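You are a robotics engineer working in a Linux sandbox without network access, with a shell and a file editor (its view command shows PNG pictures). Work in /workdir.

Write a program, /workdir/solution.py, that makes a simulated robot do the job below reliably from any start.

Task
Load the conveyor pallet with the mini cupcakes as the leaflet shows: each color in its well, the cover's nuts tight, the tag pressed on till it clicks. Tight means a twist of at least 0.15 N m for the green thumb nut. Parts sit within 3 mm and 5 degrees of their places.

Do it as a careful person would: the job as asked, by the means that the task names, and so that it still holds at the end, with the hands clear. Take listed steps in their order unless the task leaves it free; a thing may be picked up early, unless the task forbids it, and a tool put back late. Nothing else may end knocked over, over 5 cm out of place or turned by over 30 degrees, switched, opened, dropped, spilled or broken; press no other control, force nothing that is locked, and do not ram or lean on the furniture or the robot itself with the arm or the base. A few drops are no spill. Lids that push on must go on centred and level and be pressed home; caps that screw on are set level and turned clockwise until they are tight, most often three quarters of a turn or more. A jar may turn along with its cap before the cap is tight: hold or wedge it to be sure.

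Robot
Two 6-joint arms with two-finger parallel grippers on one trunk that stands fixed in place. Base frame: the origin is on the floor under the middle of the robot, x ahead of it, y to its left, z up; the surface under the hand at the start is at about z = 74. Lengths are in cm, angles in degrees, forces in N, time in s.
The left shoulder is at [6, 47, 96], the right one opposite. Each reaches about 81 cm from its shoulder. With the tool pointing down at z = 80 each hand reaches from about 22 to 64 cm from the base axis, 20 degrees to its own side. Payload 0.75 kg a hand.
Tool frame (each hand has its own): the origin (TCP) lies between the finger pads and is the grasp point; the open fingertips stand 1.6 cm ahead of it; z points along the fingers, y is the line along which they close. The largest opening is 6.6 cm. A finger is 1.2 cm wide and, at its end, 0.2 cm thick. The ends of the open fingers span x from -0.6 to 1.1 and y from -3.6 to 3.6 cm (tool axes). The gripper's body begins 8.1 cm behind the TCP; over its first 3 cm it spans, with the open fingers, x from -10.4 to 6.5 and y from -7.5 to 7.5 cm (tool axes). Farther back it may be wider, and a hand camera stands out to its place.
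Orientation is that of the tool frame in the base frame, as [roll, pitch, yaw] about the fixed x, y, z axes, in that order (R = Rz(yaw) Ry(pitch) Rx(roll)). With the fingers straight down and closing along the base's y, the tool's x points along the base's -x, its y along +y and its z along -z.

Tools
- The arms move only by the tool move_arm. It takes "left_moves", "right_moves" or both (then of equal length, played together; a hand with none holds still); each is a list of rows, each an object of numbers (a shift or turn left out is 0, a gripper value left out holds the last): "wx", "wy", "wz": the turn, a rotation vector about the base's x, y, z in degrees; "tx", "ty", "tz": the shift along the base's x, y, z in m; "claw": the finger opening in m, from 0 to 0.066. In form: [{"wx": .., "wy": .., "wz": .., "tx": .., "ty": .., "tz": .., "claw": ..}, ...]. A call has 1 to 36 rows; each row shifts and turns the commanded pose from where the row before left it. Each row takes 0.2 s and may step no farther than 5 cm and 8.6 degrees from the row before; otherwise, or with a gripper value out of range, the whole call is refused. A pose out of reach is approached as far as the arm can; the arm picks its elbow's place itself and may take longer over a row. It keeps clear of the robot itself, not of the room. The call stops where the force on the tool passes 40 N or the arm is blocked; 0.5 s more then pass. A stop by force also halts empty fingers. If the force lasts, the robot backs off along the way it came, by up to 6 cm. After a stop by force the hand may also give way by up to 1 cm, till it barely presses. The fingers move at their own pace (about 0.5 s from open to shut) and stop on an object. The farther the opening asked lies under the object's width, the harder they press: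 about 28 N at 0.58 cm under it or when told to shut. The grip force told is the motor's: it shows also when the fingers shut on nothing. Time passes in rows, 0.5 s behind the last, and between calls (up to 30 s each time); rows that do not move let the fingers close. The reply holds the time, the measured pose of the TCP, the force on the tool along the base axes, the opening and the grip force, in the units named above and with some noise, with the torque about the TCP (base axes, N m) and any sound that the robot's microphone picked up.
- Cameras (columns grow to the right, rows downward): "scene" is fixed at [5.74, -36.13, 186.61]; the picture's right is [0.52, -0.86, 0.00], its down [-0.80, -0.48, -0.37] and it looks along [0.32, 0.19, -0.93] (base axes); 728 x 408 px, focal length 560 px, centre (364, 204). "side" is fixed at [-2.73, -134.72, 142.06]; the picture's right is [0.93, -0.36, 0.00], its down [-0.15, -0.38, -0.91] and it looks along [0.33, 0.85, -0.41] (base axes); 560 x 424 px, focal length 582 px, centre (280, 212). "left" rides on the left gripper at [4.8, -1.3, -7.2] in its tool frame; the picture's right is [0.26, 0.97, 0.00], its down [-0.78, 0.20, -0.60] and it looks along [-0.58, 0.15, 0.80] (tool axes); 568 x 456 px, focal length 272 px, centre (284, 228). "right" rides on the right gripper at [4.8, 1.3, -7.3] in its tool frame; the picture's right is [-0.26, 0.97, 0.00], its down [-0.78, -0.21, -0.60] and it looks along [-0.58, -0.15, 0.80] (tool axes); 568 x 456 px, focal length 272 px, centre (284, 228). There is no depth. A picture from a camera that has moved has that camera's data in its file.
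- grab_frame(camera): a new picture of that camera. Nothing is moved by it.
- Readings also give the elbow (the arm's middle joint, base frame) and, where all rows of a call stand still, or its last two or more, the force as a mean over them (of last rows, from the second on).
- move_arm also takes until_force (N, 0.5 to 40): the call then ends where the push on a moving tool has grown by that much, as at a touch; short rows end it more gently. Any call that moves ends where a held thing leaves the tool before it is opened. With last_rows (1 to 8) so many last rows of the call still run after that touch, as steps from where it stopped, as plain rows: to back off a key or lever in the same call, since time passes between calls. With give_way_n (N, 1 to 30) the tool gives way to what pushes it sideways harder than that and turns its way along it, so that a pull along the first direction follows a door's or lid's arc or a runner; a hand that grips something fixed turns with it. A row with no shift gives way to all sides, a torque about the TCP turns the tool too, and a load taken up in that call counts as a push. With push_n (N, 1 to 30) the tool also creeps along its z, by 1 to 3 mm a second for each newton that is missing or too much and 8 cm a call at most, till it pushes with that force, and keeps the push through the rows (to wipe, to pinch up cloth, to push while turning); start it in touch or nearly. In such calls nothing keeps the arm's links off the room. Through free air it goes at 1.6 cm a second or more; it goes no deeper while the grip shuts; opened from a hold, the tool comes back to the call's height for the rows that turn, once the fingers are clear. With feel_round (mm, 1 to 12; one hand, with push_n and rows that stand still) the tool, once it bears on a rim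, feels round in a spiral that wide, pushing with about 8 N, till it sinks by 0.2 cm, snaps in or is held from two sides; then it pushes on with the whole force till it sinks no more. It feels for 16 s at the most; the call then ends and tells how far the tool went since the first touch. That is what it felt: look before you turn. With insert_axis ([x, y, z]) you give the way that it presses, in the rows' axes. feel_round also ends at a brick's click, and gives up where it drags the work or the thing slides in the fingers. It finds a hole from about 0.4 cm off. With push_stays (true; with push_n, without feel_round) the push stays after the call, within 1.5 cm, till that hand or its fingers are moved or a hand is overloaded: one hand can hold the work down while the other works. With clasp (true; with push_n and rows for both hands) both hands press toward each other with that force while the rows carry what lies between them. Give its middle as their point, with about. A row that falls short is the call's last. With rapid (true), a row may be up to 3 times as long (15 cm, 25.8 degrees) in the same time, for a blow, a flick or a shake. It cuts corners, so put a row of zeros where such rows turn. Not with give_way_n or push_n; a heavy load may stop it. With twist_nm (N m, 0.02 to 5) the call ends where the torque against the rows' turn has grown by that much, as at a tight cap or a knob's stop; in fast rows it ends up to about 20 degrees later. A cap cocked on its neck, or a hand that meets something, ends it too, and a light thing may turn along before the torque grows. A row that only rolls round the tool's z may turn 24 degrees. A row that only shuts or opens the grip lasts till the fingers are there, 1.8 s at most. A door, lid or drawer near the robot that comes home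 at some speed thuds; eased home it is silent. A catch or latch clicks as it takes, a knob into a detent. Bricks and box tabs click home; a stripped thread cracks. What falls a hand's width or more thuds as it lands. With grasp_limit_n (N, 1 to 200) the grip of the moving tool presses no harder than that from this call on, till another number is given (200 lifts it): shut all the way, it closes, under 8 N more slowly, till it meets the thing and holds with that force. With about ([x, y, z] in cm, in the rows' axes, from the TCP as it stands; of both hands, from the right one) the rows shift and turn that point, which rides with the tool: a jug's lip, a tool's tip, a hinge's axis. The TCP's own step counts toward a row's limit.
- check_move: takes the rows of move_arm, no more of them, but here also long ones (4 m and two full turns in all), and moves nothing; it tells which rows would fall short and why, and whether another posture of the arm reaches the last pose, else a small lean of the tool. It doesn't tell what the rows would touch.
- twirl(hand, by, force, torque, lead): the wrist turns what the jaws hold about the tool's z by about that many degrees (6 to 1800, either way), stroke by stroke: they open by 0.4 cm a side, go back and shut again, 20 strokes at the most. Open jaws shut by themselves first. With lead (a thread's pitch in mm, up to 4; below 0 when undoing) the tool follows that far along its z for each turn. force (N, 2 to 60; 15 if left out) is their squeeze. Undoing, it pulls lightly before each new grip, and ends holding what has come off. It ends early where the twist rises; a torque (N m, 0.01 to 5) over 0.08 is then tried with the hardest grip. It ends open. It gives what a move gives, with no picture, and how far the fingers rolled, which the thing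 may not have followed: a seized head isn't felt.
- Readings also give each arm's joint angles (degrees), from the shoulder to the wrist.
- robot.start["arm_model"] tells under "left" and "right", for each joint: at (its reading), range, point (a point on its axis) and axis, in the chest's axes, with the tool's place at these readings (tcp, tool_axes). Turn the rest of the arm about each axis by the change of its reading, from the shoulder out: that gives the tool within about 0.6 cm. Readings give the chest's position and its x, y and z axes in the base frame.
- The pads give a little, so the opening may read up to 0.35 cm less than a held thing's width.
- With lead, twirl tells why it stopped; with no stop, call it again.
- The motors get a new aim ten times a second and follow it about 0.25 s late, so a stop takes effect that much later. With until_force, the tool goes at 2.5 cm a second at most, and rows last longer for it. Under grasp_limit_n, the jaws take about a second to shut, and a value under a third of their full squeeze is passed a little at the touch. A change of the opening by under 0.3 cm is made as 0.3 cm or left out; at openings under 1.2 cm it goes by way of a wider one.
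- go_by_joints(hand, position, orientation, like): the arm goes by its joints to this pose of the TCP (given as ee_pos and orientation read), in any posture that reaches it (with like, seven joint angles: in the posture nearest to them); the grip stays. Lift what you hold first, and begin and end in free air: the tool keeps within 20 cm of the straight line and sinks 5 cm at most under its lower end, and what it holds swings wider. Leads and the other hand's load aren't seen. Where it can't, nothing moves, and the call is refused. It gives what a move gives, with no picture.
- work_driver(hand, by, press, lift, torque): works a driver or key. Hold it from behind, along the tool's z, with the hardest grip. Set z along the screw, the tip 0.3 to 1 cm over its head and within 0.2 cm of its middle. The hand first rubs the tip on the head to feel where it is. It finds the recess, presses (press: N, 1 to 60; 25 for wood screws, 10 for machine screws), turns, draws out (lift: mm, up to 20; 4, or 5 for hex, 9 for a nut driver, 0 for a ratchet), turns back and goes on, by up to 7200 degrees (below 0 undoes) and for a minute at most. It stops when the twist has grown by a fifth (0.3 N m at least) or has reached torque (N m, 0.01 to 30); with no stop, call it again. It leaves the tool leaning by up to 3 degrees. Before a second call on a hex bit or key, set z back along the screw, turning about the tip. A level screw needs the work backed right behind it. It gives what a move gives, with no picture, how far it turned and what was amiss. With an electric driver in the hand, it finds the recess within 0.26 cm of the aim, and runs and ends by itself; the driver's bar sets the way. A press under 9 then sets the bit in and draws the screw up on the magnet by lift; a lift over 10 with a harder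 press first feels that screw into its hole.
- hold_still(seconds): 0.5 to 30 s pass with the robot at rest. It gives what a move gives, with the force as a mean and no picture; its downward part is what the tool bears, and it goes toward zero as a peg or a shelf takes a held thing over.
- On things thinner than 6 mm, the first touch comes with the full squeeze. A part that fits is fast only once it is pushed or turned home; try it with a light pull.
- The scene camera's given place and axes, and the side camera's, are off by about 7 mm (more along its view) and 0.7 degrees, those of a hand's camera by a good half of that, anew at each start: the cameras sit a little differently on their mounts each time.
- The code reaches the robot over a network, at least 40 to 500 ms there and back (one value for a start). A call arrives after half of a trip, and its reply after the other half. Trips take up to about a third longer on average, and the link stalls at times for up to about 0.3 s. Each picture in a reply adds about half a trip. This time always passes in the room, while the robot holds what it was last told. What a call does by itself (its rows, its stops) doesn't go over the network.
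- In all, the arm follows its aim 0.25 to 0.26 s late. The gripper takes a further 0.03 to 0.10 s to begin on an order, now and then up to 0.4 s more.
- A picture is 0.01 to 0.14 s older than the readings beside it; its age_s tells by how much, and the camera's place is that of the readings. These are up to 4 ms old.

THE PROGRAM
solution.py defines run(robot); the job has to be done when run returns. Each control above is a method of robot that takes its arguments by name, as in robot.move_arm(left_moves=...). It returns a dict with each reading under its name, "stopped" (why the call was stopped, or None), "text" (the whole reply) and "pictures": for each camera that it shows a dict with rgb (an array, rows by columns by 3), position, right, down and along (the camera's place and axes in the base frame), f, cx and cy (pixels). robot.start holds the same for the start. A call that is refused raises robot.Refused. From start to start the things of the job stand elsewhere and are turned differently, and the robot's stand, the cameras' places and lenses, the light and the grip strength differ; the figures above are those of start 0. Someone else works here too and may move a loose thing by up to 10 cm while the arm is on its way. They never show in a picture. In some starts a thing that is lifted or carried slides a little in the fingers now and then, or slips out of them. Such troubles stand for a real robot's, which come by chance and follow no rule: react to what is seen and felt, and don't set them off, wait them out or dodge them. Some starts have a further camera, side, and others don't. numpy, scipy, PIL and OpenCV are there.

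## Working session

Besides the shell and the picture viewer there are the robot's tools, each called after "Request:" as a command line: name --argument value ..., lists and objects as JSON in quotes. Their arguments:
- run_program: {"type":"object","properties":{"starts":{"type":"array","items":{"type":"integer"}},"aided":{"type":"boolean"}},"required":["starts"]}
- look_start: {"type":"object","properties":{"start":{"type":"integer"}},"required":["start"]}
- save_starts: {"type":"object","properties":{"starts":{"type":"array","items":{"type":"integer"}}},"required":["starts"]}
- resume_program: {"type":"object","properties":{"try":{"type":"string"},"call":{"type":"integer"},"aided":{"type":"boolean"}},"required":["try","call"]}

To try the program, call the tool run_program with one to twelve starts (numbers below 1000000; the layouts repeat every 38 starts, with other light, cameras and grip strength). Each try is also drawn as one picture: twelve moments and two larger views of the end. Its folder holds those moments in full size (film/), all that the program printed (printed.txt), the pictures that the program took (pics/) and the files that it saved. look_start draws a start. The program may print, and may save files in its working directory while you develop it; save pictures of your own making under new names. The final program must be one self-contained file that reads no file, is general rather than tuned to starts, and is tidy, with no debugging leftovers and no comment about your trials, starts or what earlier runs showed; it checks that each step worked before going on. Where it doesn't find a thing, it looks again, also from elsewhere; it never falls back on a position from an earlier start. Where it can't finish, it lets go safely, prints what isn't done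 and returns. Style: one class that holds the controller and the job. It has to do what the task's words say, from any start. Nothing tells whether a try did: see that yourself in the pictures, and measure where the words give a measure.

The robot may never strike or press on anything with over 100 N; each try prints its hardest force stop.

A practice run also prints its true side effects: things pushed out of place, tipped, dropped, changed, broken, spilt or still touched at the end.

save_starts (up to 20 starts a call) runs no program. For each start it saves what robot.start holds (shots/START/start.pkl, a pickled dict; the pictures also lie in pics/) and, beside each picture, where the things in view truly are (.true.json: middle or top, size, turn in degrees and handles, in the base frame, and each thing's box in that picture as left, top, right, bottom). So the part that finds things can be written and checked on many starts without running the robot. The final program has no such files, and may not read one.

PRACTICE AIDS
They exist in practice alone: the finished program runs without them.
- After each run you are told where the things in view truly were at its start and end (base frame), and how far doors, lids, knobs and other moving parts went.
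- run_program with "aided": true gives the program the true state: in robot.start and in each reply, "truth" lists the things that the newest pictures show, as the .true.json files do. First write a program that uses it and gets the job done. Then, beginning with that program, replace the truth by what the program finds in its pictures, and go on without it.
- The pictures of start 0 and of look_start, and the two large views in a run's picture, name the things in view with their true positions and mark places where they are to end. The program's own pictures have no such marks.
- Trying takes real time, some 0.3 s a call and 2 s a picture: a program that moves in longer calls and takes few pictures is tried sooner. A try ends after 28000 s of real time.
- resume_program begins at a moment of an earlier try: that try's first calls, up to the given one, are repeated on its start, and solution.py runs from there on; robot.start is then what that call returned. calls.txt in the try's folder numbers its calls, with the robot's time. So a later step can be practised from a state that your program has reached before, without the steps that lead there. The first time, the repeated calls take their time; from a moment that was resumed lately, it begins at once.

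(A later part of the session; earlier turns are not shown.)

View /workdir/v/a.png

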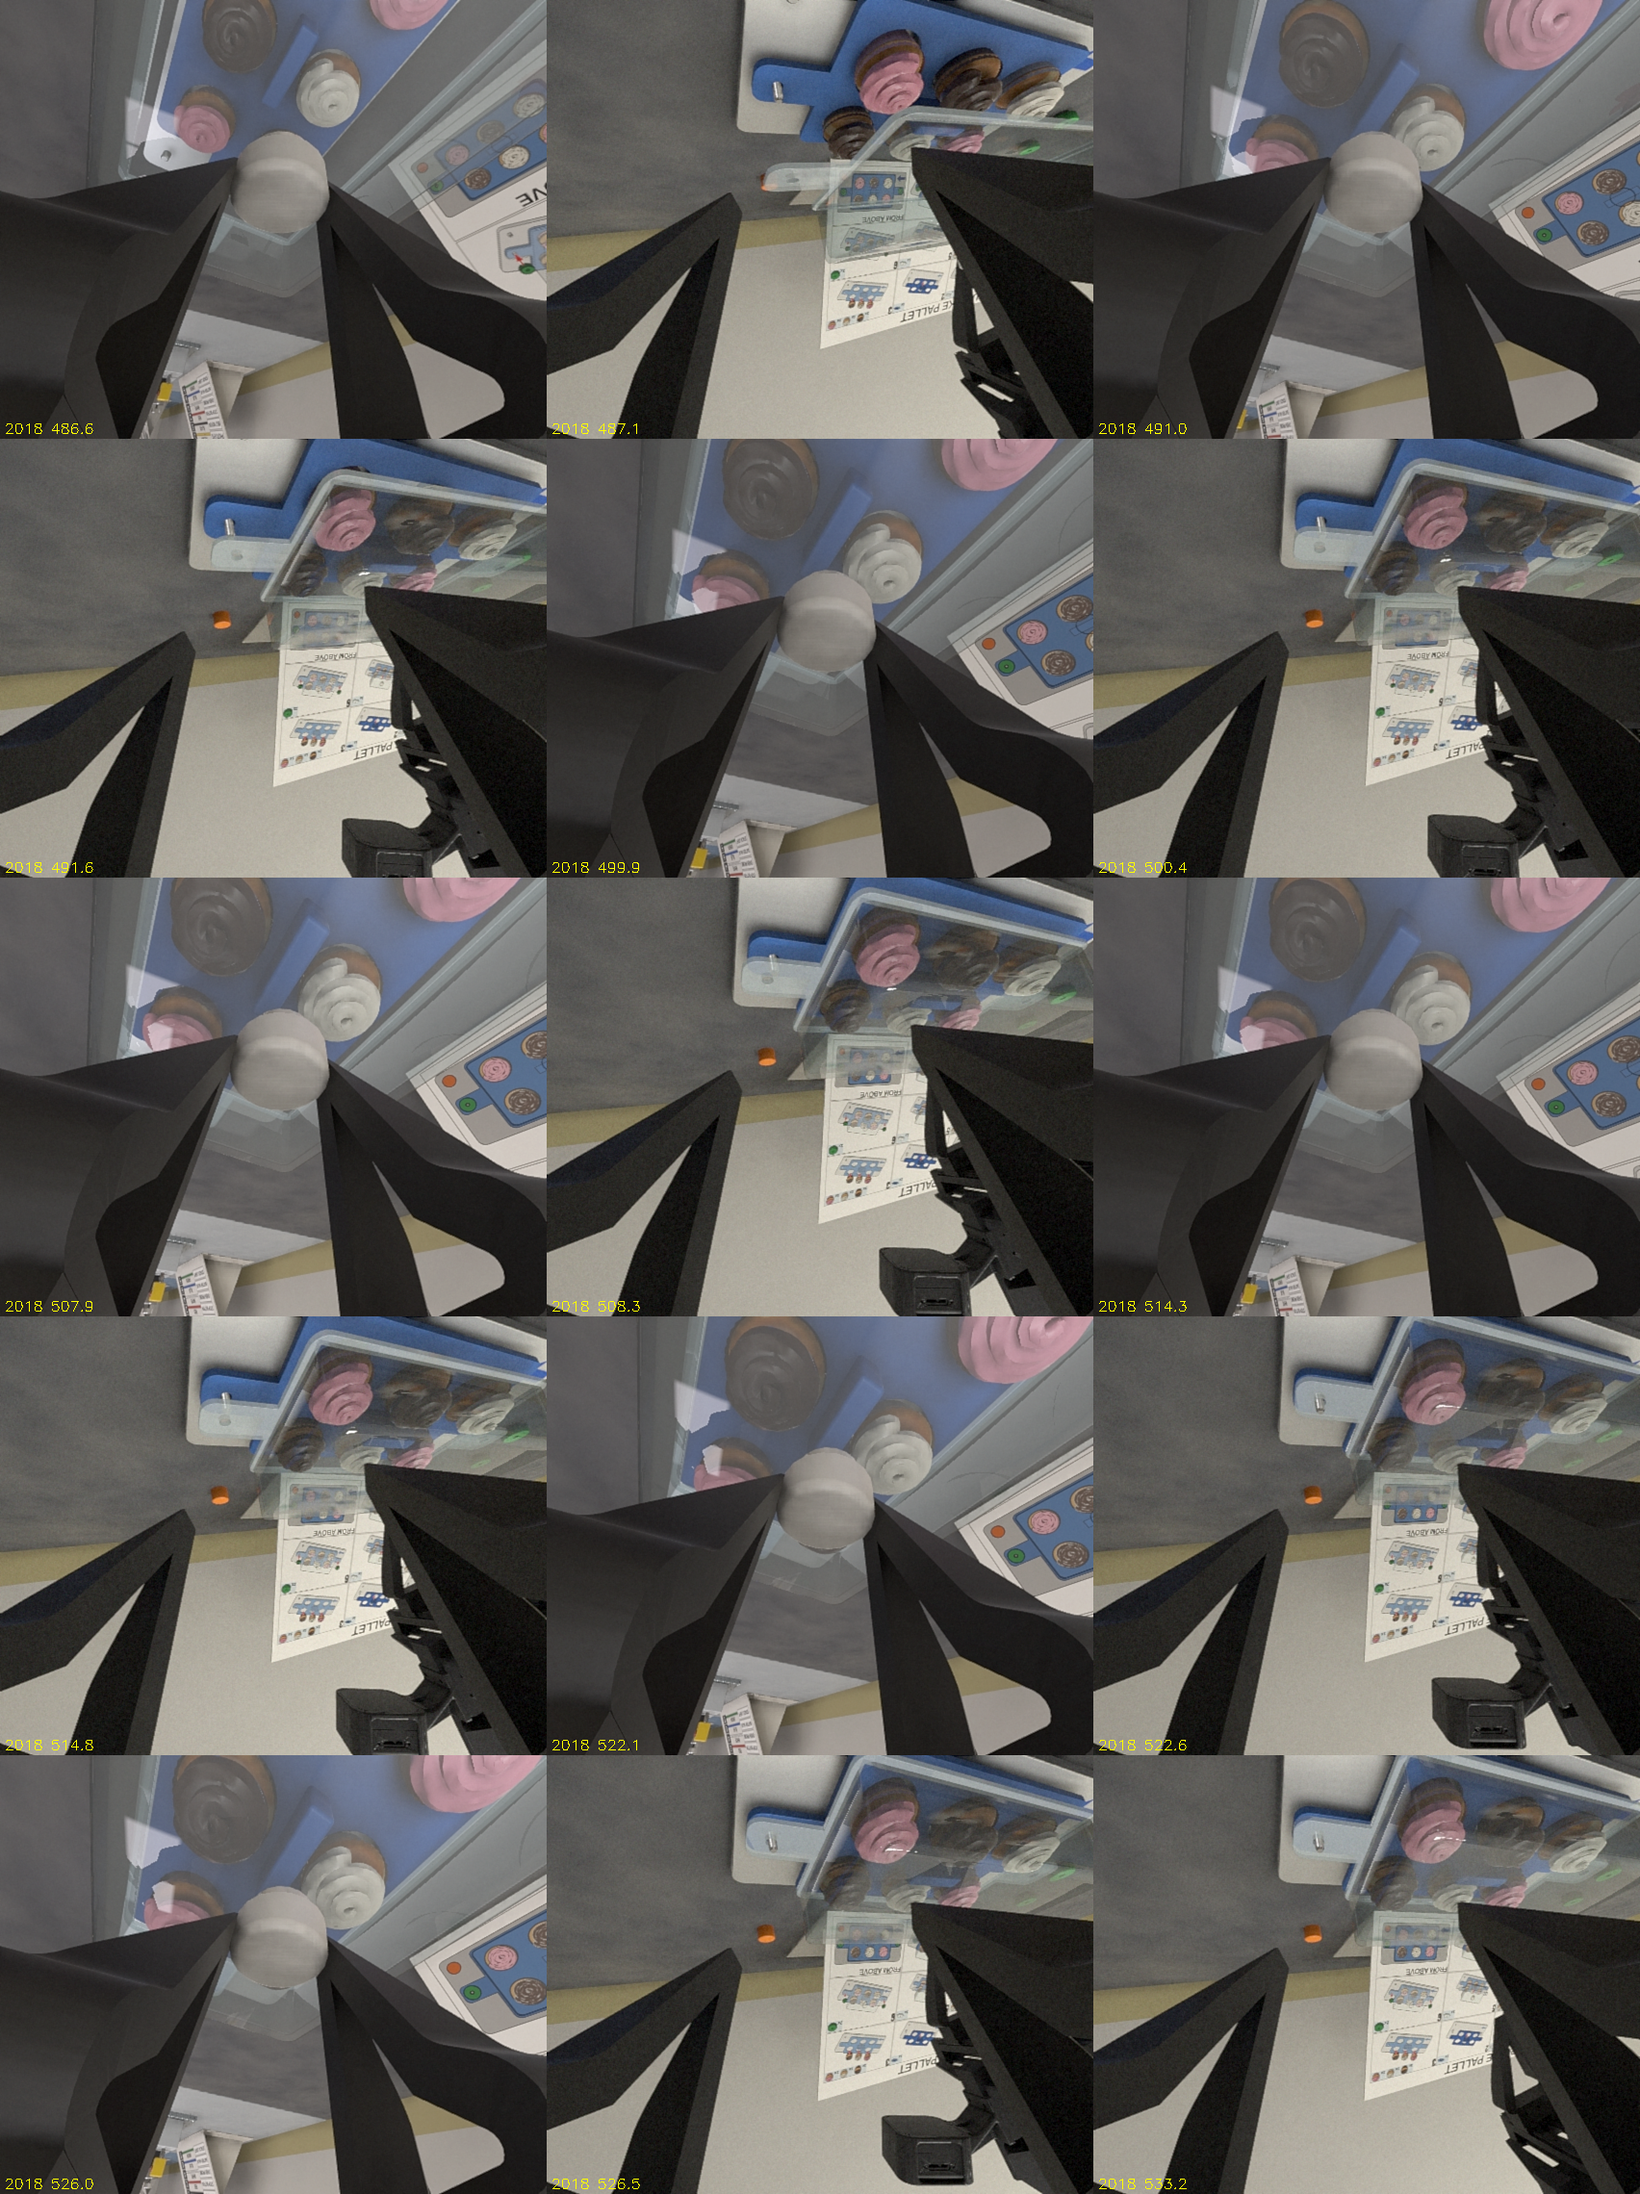

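```bash
cd /workdir && ls && wc -l src/*.py && cat src/70_job.py
```

```text
a.png
a1.py
a10.py
a2.py
a3.py
a4.py
a5.py
a6.py
a7.py
a8.py
a9.py
an.py
b1.py
b2.py
c1.py
c2.py
c3.py
c4.py
c5.py
c6.py
c7.py
cb.py
cb2.py
co.py
cupev.py
d1.py
d2.py
d3.py
d4.py
d5.py
d6.py
dall.sh
dry.py
dryrun
e0.py
e1.py
e10.py
e11.py
e2.py
e3.py
e4.py
e5.py
e6.py
e7.py
e8.py
e9.py
ed.py
exp_base.py
exp_head.py
ff.py
fits.pkl
fitstand.py
kin.py
labsrc.py
leaflets.pkl
lg.sh
lib0.py
mk.sh
mont.py
np2.py
np3.py
np_.py
nutt.py
nw.py
nw2.py
oviews.pkl
p.py
p1.py
pics
plot.py
pv.py
refit.py
rolls.sh
runs
shots
sol_032.py
sol_037.py
solution.py
src
src_027
src_030
src_031
src_034
st.py
start0
t.py
t1.py
tools.py
v
v.py
views.pkl
wd.py
zoom.py
zz.py
   41 src/10_head.py
  174 src/20_geom.py
   77 src/30_vision.py
  127 src/40_parts.py
   95 src/45_fit.py
   73 src/47_find.py
  126 src/48_room.py
  292 src/50_core.py
   95 src/55_survey.py
  304 src/60_skills.py
  222 src/70_job.py
    4 src/90_run.py
 1630 total

    # ------------------------------------------------------------ the leaflet's steps

    def fit_plate(self, plate):
        """Puts the nest or the cover over the two studs, while the other hand's camera watches the far one."""
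        if self.over_seat(plate) and self.off_seat(plate) < 0.3:
            return
        hand, place = self.fetch(plate)
        helper, top = OTHER[hand], STUD_TOP - SEAT[plate.kind]

        def ear_height(hand):
            """How high the higher ear is over its seat; inf if that isn't seen. From right above, the clear cover
            and the nest under it can't be told apart, so only the helper looks at those."""
            self.check_hold(hand)
            own = self.look(hand, self.pallet, *[plate] * (plate is self.nest))
            *shown, seen = self.look(helper, *self.marks(), plate)
            if not any(shown + own[:1]):
                raise RuntimeError("the pallet isn't where it should be")
            ears = apply(self.relation(plate, self.pallet)[0], [(x, y, 0) for x, y in STUDS])
            return np.inf if seen is False else ears[:, 2].max() - SEAT[plate.kind]

        self.travel(hand, self.tool_for(hand, self.pallet, place, 6.5 if plate is self.cover else 4.5))
        end = min(apply(self.pose(self.pallet), [(0.75 * x, y, STUD_TOP) for x, y in STUDS]),
                  key=lambda point: norm(point - SHOULDER[helper]))
        slant = bearing(helper, end) - yaw_of(self.pose(self.pallet))
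        across = [swing for swing in (0, -15, 15, -30, 30) if abs(np.sin(slant + rad(swing))) > 0.55]
        self.grip(helper, OPEN)
        if not any(self.aim_camera(helper, end, distance, 29, swings=across) for distance in (21, 25, 29)):
            helper = hand
        ear_height(hand)
        self.move(hand, self.tool_for(hand, self.pallet, place, top + 1.4), step=1.2)
        ear_height(hand)
        self.wiggle_on(hand, place, top, 0.35, ear_height, twist=rad(3), deepest=1.0)
        self.lower(hand, self.pallet, place, -0.25)
        if ear_height(hand) > 0.6 * top:
            raise RuntimeError(f"the {plate.kind} doesn't go down")
        self.lower(hand, self.pallet, place, 0.0)
        self.let_go(hand, self.pallet, place, np.r_[0.1, 0.1, 0.1, rad([0.5, 0.3, 0.4])])
        self.rise(hand, 7)
        self.check_seat(helper, plate, 0.35)

    def seat_cupcake(self, cupcake):
        hand, place = self.fetch(cupcake)
        self.set_down(hand, self.pallet, place)
        self.check_seat(hand, cupcake, 0.6)

    def roll(self, hand, degrees, count):
        """Rows that turn the tool about its own axis, clockwise as seen from behind it."""
        return [row_of(np.r_[0, 0, 0, self.arms[hand].command[:3, 2] * rad(degrees / count)])] * count + [{}]

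    def turn_nut(self, hand, squeeze):
        """Four strokes, forth with the fingers shut and back with them open."""
        forth = [{"claw": 0.0}] + self.roll(hand, STROKE, 3)
        back = [{"claw": TURN_OPENING / 100}] + self.roll(hand, -STROKE, 3)
        self.play({hand: (forth + back) * 3 + forth}, grasp_limit_n=squeeze)
        self.arms[hand].command = self.arms[hand].command @ upright((0, 0, 0), rad(STROKE))

    def is_tight(self, hand):
        """A slow stroke, clear of the cover, that ends where the nut stands well more than the least twist."""
        self.grip(hand, 0, grasp_limit_n=FIRM)
        if self.play({hand: self.roll(hand, 32, 10)}, twist_nm=TIGHT + 0.05)["stopped"]:
            return True
        self.play({hand: [{"claw": TURN_OPENING / 100}] + self.roll(hand, -32, 2)})
        return False

    def set_on_stud(self, nut):
        hand, place = self.fetch(nut)
        top = STUD_TOP - SEAT["nut"]
        self.hover(hand, self.pallet, place, 4.5, top + 0.35)
        self.wiggle_on(hand, place, top, 0.1, self.height_of)
        self.lower(hand, self.pallet, place, top - 0.3)
        self.let_go(hand, self.pallet, raised(place, top - 0.2), np.r_[0.05, 0.05, 0.15, rad([1, 1, 0])])

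    def screw_on(self, nut):
        """Sets the nut on its stud and turns it, firmly once it is nearly down on the cover, till it is tight."""
        if not self.over_seat(nut):
            self.set_on_stud(nut)
        hand, inward = nearest_hand(self.seat_of(nut)), 0 if nut.seat.pose[0, 3] < 0 else np.pi
        hold = nut.seat.pose @ hold_for("nut", inward, TURN_LEAN) @ upright((0, 0, 0), rad(-STROKE / 2))
        if norm((self.pose(hand) - self.pose(nut))[:3, 3]) > 4:
            self.park(OTHER[hand])
            self.reach_for(hand, nut, inv(self.relation(nut, self.pallet)[0]) @ hold, GRIPS["nut"].opening)
        self.loosen(self.pallet, [0.2, 0.2, 0, 0, 0, rad(0.8)])
        self.loosen(nut, [0, 0, 0.4, 0, 0, 0])
        state, doubt = self.state.copy(), self.doubt.copy()
        for _ in range(24):
            self.grip(hand, TURN_OPENING)
            state[self.pallet.at] = self.state[self.pallet.at]          # the pallet may creep under the strokes,
            self.state, self.doubt = state.copy(), doubt.copy()         # but the same view again adds no certainty
            if not self.look(hand, self.pallet, nut)[1]:
                raise RuntimeError("the nut isn't on its stud")
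            self.settle(hand, self.pose(self.pallet) @ hold, 0.1)
            down = self.relation(nut, self.pallet)[0][2, 3] < SEAT["nut"] + 0.22
            if down and self.is_tight(hand):
                break
            self.turn_nut(hand, FIRM if down else GRIPS["nut"].squeeze)
        else:
            raise RuntimeError("the nut doesn't get tight")
        self.grip(hand, GRIPS["nut"].opening)
        self.rise(hand)
        self.resume_control(hand)
        self.check_seat(hand, nut, 0.35)

    def set_on_pin(self, tag):
        hand, place = self.fetch(tag)
        top = PIN_TOP - SEAT["tag"]
        self.hover(hand, self.pallet, place, 4.5, top + 0.35)
        self.wiggle_on(hand, place, top, 0.35, self.height_of)
        self.let_go(hand, self.pallet, raised(place, 0.1), np.r_[0.1, 0.1, 0.2, rad([2, 2, 0])])
        self.rise(hand, 4)
        self.check_seat(hand, tag, 0.5)

    def press_on(self, tag):
        """Sets the tag on its pin and presses on it with the shut fingers, harder by steps, until it clicks."""
        if not self.over_seat(tag):
            self.set_on_pin(tag)
        plan = plan_carry("tag", self.seat_of(tag), self.seat_of(tag), self.obstacles(tag), seating=True)
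        if plan is None:
            raise RuntimeError("no hand reaches the tag")
        hand, tips = plan.hand, inv(self.relation(tag, self.pallet)[0]) @ tag.seat.pose @ frame(turn=plan.hold[:3, :3])
        toe = 0.8 if plan.hold[2, 0] < -0.05 else 0.35          # leaning fingers touch with their corner
        self.park(OTHER[hand])
        self.clicked = False
        for aside in (0.0, -0.25, 0.25):
            self.reach_for(hand, tag, raised(tips, 2.3) @ frame((-toe - aside, 0, -TIP)), 0.0)
            self.move(hand, raised(self.pose(hand), -0.45), step=0.3, free=False)
            self.push_down(hand)
            self.rise(hand)
            if self.clicked:
                break
        else:
            raise RuntimeError("the tag hasn't clicked")
        self.grip(hand, GRIPS["tag"].opening)
        self.check_seat(hand, tag, 0.35)

    def push_down(self, hand):
        try:
            for push in range(14, 100, 7):
                self.arms[hand].push = push
                reply = self.follow({hand: [self.pose(hand)]})
                if self.clicked or norm(reply[hand + "_ft_force"]) > 35:
                    break
        finally:
            self.arms[hand].push = 0.0

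    # ------------------------------------------------------------ the job

    def get_ready(self):
        for hand in HANDS:
            if not self.arms[hand].parked:
                self.resume_control(hand)
                halfway = tool_pose([30, 30 * SIDE[hand], 102], rad(-35) * SIDE[hand])
                self.move(hand, raised(self.pose(hand), 3), halfway, PARKED[hand], step=4.0)
                self.arms[hand].parked = True
        self.survey()
        for hand in HANDS:
            self.calibrate(hand)

    def fill(self, seats):
        """Fills one more of a step's seats: the hardest to reach first, but last those that need both hands."""
        def rank(part):
            cost = effort(part.kind, self.pose(part), self.seat_of(part))
            return part.parent is None, cost >= 5, -cost

        moved = self.workplace is None or norm((self.pose(self.pallet) - self.workplace)[:3, 3]) > 2
        if moved and self.cover.parent is None:
            self.make_room()
        self.pair_up()
        part = min((part for part in self.load if not part.done and any(part.seat is seat for seat in seats)), key=rank)
        {"nest": self.fit_plate, "cupcake": self.seat_cupcake, "cover": self.fit_plate,
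         "nut": self.screw_on, "tag": self.press_on}[part.kind](part)
        part.done = True

    def lose(self, part):
        """A part that has left the fingers is sought anew; over the pallet, first right under where it was."""
        pose = self.pose(part)
        if self.over_pallet(part, pose):
            under = upright([*pose[:2, 3], TABLE + SEAT[part.kind] + 0.3], yaw_of(pose))
            self.attach(part, self.pallet, SLACK_FALLEN, inv(self.pose(self.pallet)) @ under)
        else:
            part.parent = part.base = None

    def withdraw(self):
        """Puts back what a hand still holds, and takes the hands away."""
        for hand in sorted(HANDS, key=lambda hand: self.held_by(hand) is not None):
            part = self.held_by(hand)
            if part and not self.holds(hand, part.kind):
                self.lose(part)
                part = None
            if not self.arms[hand].parked:
                if not part:
                    self.grip(hand, min(OPEN, self.opening(hand) + 1.2))
                self.rise(hand, 4 if self.pose(hand)[2, 3] < 95 else 0)
                self.resume_control(hand)
                if part:
                    self.travel(hand, self.tool_for(hand, *self.taken_from, 2.0))
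                    self.look(hand, self.guide_to(part))
                    self.lower(hand, *self.taken_from, 0.0)
                    self.let_go(hand, *self.taken_from, SLACK_RESTING)
                    self.rise(hand)
                self.park(hand)

    def attempt(self, step, *arguments):
        """Does a step; after a mishap it puts things back, looks the table over and tries again."""
        for again in range(5):
            try:
                if again and step != self.withdraw:
                    self.withdraw()
                    self.survey()
                step(*arguments)
                return True
            except (RuntimeError, np.linalg.LinAlgError, self.robot.Refused) as mishap:
                print(f"At {self.reply['clock']:.0f} s: {mishap}")
        return False

    def work(self):
        if self.attempt(self.get_ready):
            all(self.attempt(self.fill, step) for step in STEPS for _ in step)
        if not self.attempt(self.withdraw):
            print("The hands could not be taken away.")
        left = [name_of(part) for part in self.load if not part.done]
        print("Not done: " + ", ".join(left) if left else "The pallet is loaded.")
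```

```bash
cd /workdir && cat src/60_skills.py
```

```text
    # ------------------------------------------------------------ taking and setting down

    def guide_to(self, thing):
        """What shows a hand above the thing where it is: the clear cover doesn't show against the pallet."""
        return self.pallet if thing is self.cover and self.over_pallet(thing, self.pose(thing)) else thing

    def reach_for(self, hand, thing, hold, opening):
        """Brings the open fingers round a thing, looking on the way."""
        self.grip(hand, opening)
        self.travel(hand, backed(self.pose(thing) @ hold, 9))
        for back in (4.5, 0):
            self.expect(hand, self.guide_to(thing))
            self.move(hand, backed(self.pose(thing) @ hold, back), step=1.5)
        self.expect(hand, self.guide_to(thing))
        self.settle(hand, self.pose(thing) @ hold, 0.1)

    def holds(self, hand, kind):
        return abs(self.opening(hand) - GRIPS[kind].width) < 0.4 and self.reply[hand + "_grasp_force"] > 1

    def close_on(self, hand, kind):
        self.grip(hand, 0, grasp_limit_n=GRIPS[kind].squeeze)
        if not self.holds(hand, kind):
            raise RuntimeError(f"the {hand} hand has no hold of the {kind}")

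    def take(self, part, plan):
        hand = plan.hand
        part.tried.append(yaw_of(self.pose(part) @ plan.hold) + np.pi)
        self.park(OTHER[hand])
        self.reach_for(hand, part, plan.hold, GRIPS[part.kind].opening)
        self.close_on(hand, part.kind)
        self.taken_from, self.hold = (part.parent, self.relation(part, part.parent)[0]), plan.hold
        self.attach(part, hand, np.r_[0.15, 0.15, 0.05, rad([1.2, 1.2, 2])])
        self.move(hand, raised(self.pose(hand), 3), step=1.0)
        if self.guide_to(part) is part:
            self.watch(hand)
        if self.relation(part, hand)[0][2, 3] > inv(plan.hold)[2, 3] + 0.6:
            raise RuntimeError(f"the {name_of(part)} has slid down in the fingers")

    def check_hold(self, hand):
        part = self.held_by(hand)
        if not self.holds(hand, part.kind):
            raise RuntimeError(f"the {name_of(part)} has left the fingers")
        self.loosen(part, np.r_[0.03, 0.03, 0.03, rad([0.3, 0.3, 0.3])])
        return part

    def watch(self, hand, *marks):
        """Checks how the held part lies in the fingers. Tells whether the picture shows one of the marks, too."""
        part = self.check_hold(hand)
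        *shown, held = self.look(hand, *marks, part)
        if held is False:
            raise RuntimeError(f"the {name_of(part)} has shifted in the fingers")
        return any(shown)

    def marks(self):
        """What shows where the pallet is."""
        return [self.pallet] + [self.nest] * (self.nest.done and not self.cover.done)

    def tool_for(self, hand, parent, place, height=0.0):
        """The tool's pose at which the held part is so high over a place, given in the parent's axes."""
        part = self.held_by(hand)
        held = self.relation(part, hand)[0]
        if part.colour:                     # the tilt of a small part shows too badly to be made up for
            held[:3, :3] = self.hold[:3, :3].T
        return self.pose(parent) @ raised(place, height) @ inv(held)

    def height_of(self, hand):
        """Looks how high the held part is over its seat."""
        part = self.held_by(hand)
        self.watch(hand, self.pallet)
        return self.relation(part, self.pallet)[0][2, 3] - SEAT[part.kind]

    def hover(self, hand, parent, place, high, low):
        """Carries the held part over the place, and brings it down by sight to just above it."""
        marks = self.marks() if parent else []
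        self.travel(hand, self.tool_for(hand, parent, place, high))
        if not self.watch(hand, *marks) and marks:
            raise RuntimeError("the pallet isn't where it should be")
        self.move(hand, self.tool_for(hand, parent, place, low), step=1.2)
        self.watch(hand, *marks)
        self.settle(hand, self.tool_for(hand, parent, place, low), 0.07)

    def lower(self, hand, parent, place, height):
        self.move(hand, self.tool_for(hand, parent, place, height), step=0.5, free=False)

    def wiggle_on(self, hand, place, top, sunk, height, twist=0.0, deepest=0.65):
        """Lowers the held part in a small spiral till it has sunk so far over the studs, whose tops are so high over
        its place. height(hand) looks how high the part is. What the hand drifts as it presses is allowed for in the
        next try."""
        part, aim = self.held_by(hand), place
        spiral = [upright((radius * np.cos(k * np.pi / 4), radius * np.sin(k * np.pi / 4), top - 0.2 - 0.021 * k),
                          twist * radius * np.sin(k * np.pi / 2.7))
                  for k in range(21) for radius in [0.16 * min(1, k / 6, (21 - k) / 4)]] + [frame(UP * (top - deepest))]
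        for _ in range(3):
            self.settle(hand, self.tool_for(hand, self.pallet, place, top + 0.35), 0.07, 4)
            height(hand)
            self.move(hand, *(self.tool_for(hand, self.pallet, aim @ step) for step in spiral), step=0.5, free=False)
            depth = top - height(hand)
            drift = (self.relation(part, self.pallet)[0] - place)[:3, 3] * (1, 1, 0)
            if depth > sunk + 0.5 * max(0, norm(drift) - 0.15):
                return
            aim = frame(-np.clip(0.6 * drift, -0.15, 0.15)) @ aim
        raise RuntimeError(f"the {name_of(part)} doesn't go on")

    def let_go(self, hand, parent, place, spread):
        part = self.held_by(hand)
        self.grip(hand, GRIPS[part.kind].opening)
        self.attach(part, parent, spread, place)

    def rise(self, hand, by=5.0):
        self.move(hand, raised(self.pose(hand), by), step=1.5)

    def off_seat(self, part):
        return norm((self.pose(part) - self.seat_of(part))[:3, 3])

    def check_seat(self, hand, part, within):
        if not self.look(hand, *self.marks(), part)[-1] or self.off_seat(part) > within:
            raise RuntimeError(f"the {name_of(part)} doesn't sit in its place")

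    def set_down(self, hand, parent, place):
        part = self.held_by(hand)
        self.hover(hand, parent, place, 5.0 if parent else 3.0, 1.7)
        self.lower(hand, parent, place, 0.0)
        self.let_go(hand, parent, place, np.r_[0.25, 0.25, 0.15 if parent else 0.02, rad([1.5, 1.5, 1.5])])
        self.rise(hand)
        self.expect(hand, part)

    # ------------------------------------------------------------ making room

    def seat_of(self, part, shift=(0, 0, 0)):
        return frame(shift) @ self.pose(self.pallet) @ part.seat.pose

    def over_seat(self, part):
        return part.parent is self.pallet and norm((self.pose(part) - self.seat_of(part))[:2, 3]) < 0.4

    def loose_parts(self):
        return [part for part in self.load if part.parent is None]

    def pair_up(self, shift=(0, 0, 0)):
        """Gives each of two like parts the seat that suits it better."""
        for pair in combinations(self.loose_parts(), 2):
            if pair[0].colour and pair[0].colour == pair[1].colour:
                kept, swapped = (sum(effort(part.kind, self.pose(part), self.seat_of(owner, shift))
                                     for part, owner in zip(pair, owners)) for owners in (pair, pair[::-1]))
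                if swapped < kept - 0.1:
                    pair[0].seat, pair[1].seat = pair[1].seat, pair[0].seat

    def put_aside(self, part, shift=(0, 0, 0), in_the_way=lambda kind, pose: False):
        """Moves a small part to a free spot from which its seat is easy to reach. Tells whether it could."""
        start, obstacles, radius = self.pose(part), self.obstacles(part), SOLIDS[part.kind][0][2]
        xs, ys = (np.arange(low + radius, high - radius, 1.5) for low, high in zip(*self.table))
        places = np.array([(x, y, TABLE) for x in xs for y in ys])
        room = np.min([sweep_gap(self.pose(self.pallet), shift, places), norm(places - start[:3, 3], axis=1)] + [
            distance_to(SOLIDS[kind], apply(inv(pose), places + UP)) for kind, pose in obstacles], 0) - radius
        seat, tried = self.seat_of(part, shift), []

        def cost(place, gap):
            spot = upright(place)
            return (lean_cost(least_lean(start, spot)) + 2 * effort(part.kind, spot, seat)
                    + 0.15 * max(0, 5.5 - gap) ** 2 + 0.02 * norm(place - start[:3, 3])
                    + 0.2 * max(0, away(nearest_hand(spot), spot) - 54))

        for place, _ in sorted(zip(places[room > 2.4], room[room > 2.4]), key=lambda spot: cost(*spot)):
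            untried = len(tried) < 20 and all(norm(place - old) > 4 for old in tried)
            if untried and not in_the_way(part.kind, upright(place)):
                tried.append(place)
                plan = plan_carry(part.kind, start, upright(place), obstacles, tried=part.tried)
                if plan:
                    self.take(part, plan)
                    self.set_down(plan.hand, None, upright(place) @ plan.turn)
                    part.tried.clear()
                    return True
        return False

    def fetch(self, part):
        """Takes the part so that it can be seated; gives the hand and the part's place on the pallet."""
        for _ in range(3):
            plan = plan_carry(part.kind, self.pose(part), self.seat_of(part), self.obstacles(part),
                              seating=True, tried=part.tried)
            if plan:
                self.take(part, plan)
                return plan.hand, part.seat.pose @ plan.turn
            if not part.colour and not plan_carry(part.kind, self.pose(part), self.seat_of(part), [], seating=True):
                self.workplace = None
                break
            nearest = sorted((other for other in self.loose_parts() if other.colour),
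                             key=lambda other: norm((self.pose(other) - self.pose(part))[:3, 3]))
            if not any(self.put_aside(other) for other in nearest[:3]):
                break
        raise RuntimeError(f"no hand can bring the {name_of(part)} to its place")

    def stud_reach(self, shift=(0, 0, 0)):
        seats = [self.seat_of(part, shift) for part in self.load if part.kind == "nut"]
        return max(away(nearest_hand(seat), seat) for seat in seats)

    def plan_slide(self):
        """How far to slide the pallet, so that upright hands reach its studs and all seats are easy to reach,
        how each hand holds its stud on the way (not at all if it may stay), and whether that place suits all parts."""
        pallet, loose = self.pose(self.pallet), self.loose_parts()
        starts = [self.pose(part) for part in loose]
        outlines = [apply(start, footprint(part.kind)) for part, start in zip(loose, starts)]
        large = self.obstacles(*(thing for thing in self.things if thing.parent or thing.colour), self.pallet)
        walls = np.vstack([np.zeros((1, 3))] + [apply(pose, footprint(kind)) for kind, pose in large])
        costs = {}
        for shift in ((x, y, 0) for x in np.arange(-21, 7, 1.5) for y in np.arange(-24, 25, 1.5)):
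            slides, strip = any(shift), apply(pallet, footprint("pallet"))[:, 0].min() + shift[0] - self.table[0][0]
            if slides and (sweep_gap(pallet, shift, walls).min() < 1.5 or strip < 5.3):
                continue
            self.pair_up(shift)
            short = max(0, self.stud_reach(shift) - (55.8 if slides else 57.3))
            costs[shift] = slides + 0.05 * norm(shift) + 20 * (short > 0) + short + sum(
                effort(part.kind, start, self.seat_of(part, shift)) * (0.5 if part.colour else 1.2)
                + slides * (sweep_gap(pallet, shift, outline).min() < 1.5)
                for part, start, outline in zip(loose, starts, outlines))
        boxed_in = [(part.kind, start) for part, start in zip(loose, starts)
                    if part.colour and not plan_carry(part.kind, start, start, large)]
        choices = []
        for shift in sorted(costs, key=costs.get):
            holds = self.stud_holds(shift, large) if any(shift) else {}
            if holds is not None:
                plans = [plan_carry(part.kind, start, self.seat_of(part, shift), [], seating=True)
                         for part, start in zip(loose, starts) if not part.colour]
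                plans += [plan_carry(kind, start, start, self.once_loaded(shift)) for kind, start in boxed_in]
                choices.append((costs[shift] + 15 * plans.count(None), shift, holds, all(plans)))
                if all(plans) or len(choices) > 30:
                    break
        _, shift, holds, suits = min(choices)
        self.pair_up(shift)
        return np.array(shift), holds, suits

    def stud_holds(self, shift, obstacles):
        """Each hand's pose in the pallet's axes as it holds the stud on its side for a slide, or None."""
        pallet, holds = self.pose(self.pallet), {}
        studs = sorted((frame((x, y, 0)) for x, y in STUDS), key=lambda stud: -(pallet @ stud)[1, 3])
        for hand, stud in zip(HANDS, studs):
            plan = plan_carry("stud", pallet @ stud, frame(shift) @ pallet @ stud, obstacles, hands=[hand])
            if plan is None:
                return None
            holds[hand] = stud @ plan.hold
        return holds

    def once_loaded(self, shift):
        """The large obstacles, as they will be when the pallet has slid and its cover is on."""
        return ([(part.kind, self.seat_of(part, shift)) for part in (self.nest, self.cover)]
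                + [("pallet", frame(shift) @ self.pose(self.pallet))] + self.obstacles(self.pallet, *self.load))

    def slide_paths(self, shift, starts):
        count = int(norm(shift) / 0.7) + 3
        return {hand: [frame(shift * part) @ start for part in (1 - np.cos(np.linspace(0, np.pi, count))) / 2]
                for hand, start in starts.items()}

    def slide(self, shift, holds):
        """Draws the pallet over the table, each hand by one of its studs."""
        self.park(*HANDS)
        for hand, hold in holds.items():
            self.reach_for(hand, self.pallet, hold, GRIPS["stud"].opening)
        for hand in HANDS:
            self.close_on(hand, "stud")
        before = np.mean([self.pose(hand)[:3, 3] for hand in HANDS], 0)
        try:
            self.follow(self.slide_paths(shift, {hand: self.pose(hand) for hand in HANDS}))
        finally:
            went = (np.mean([self.pose(hand)[:3, 3] for hand in HANDS], 0) - before) * (1, 1, 0)
            self.attach(self.pallet, None, np.r_[0.4, 0.4, 0.01, rad([0.1, 0.1, 2])],
                        frame(went) @ self.pose(self.pallet))
        self.follow({hand: [self.pose(hand)] for hand in HANDS})
        for hand in HANDS:
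            self.grip(hand, GRIPS["stud"].opening)
        for hand in HANDS:
            self.rise(hand, 8)
            self.expect(hand, self.pallet)

    def clear_up(self, shift, holds):
        """Puts aside the small parts that are in the way of the slide, or that the loaded pallet would cut off."""
        pallet = self.pose(self.pallet)
        hands = sum(self.slide_paths(shift, {hand: pallet @ hold for hand, hold in holds.items()}).values(), [])
        loaded = self.once_loaded(shift)

        def blocks(kind, pose):
            return bool(holds) and (sweep_gap(pallet, shift, apply(pose, footprint(kind))).min() < 1.5
                                    or gaps(hands, hand_points(GRIPS["stud"].opening), [(kind, pose)]).min() < 0.6)

        def in_the_way(kind, pose):
            plan = not blocks(kind, pose) and plan_carry(kind, pose, pose, loaded)
            return not plan or plan.cost > 9

        for _ in self.load:
            parts = [part for part in self.loose_parts() if part.colour and in_the_way(part.kind, self.pose(part))]
            parts.sort(key=lambda part: (part.kind != "cupcake", -self.pose(part)[1, 3]))
            if not any(self.put_aside(part, shift, in_the_way) for part in parts):
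                break
        for part in parts:
            if blocks(part.kind, self.pose(part)):
                raise RuntimeError(f"the {name_of(part)} is in the pallet's way")

    def make_room(self):
        for _ in range(3):
            shift, holds, suits = self.plan_slide()
            self.clear_up(shift, holds)
            if holds:
                self.slide(shift, holds)
            if not holds or suits and self.stud_reach() < 57.5:
                break
        self.workplace = self.pose(self.pallet)
```

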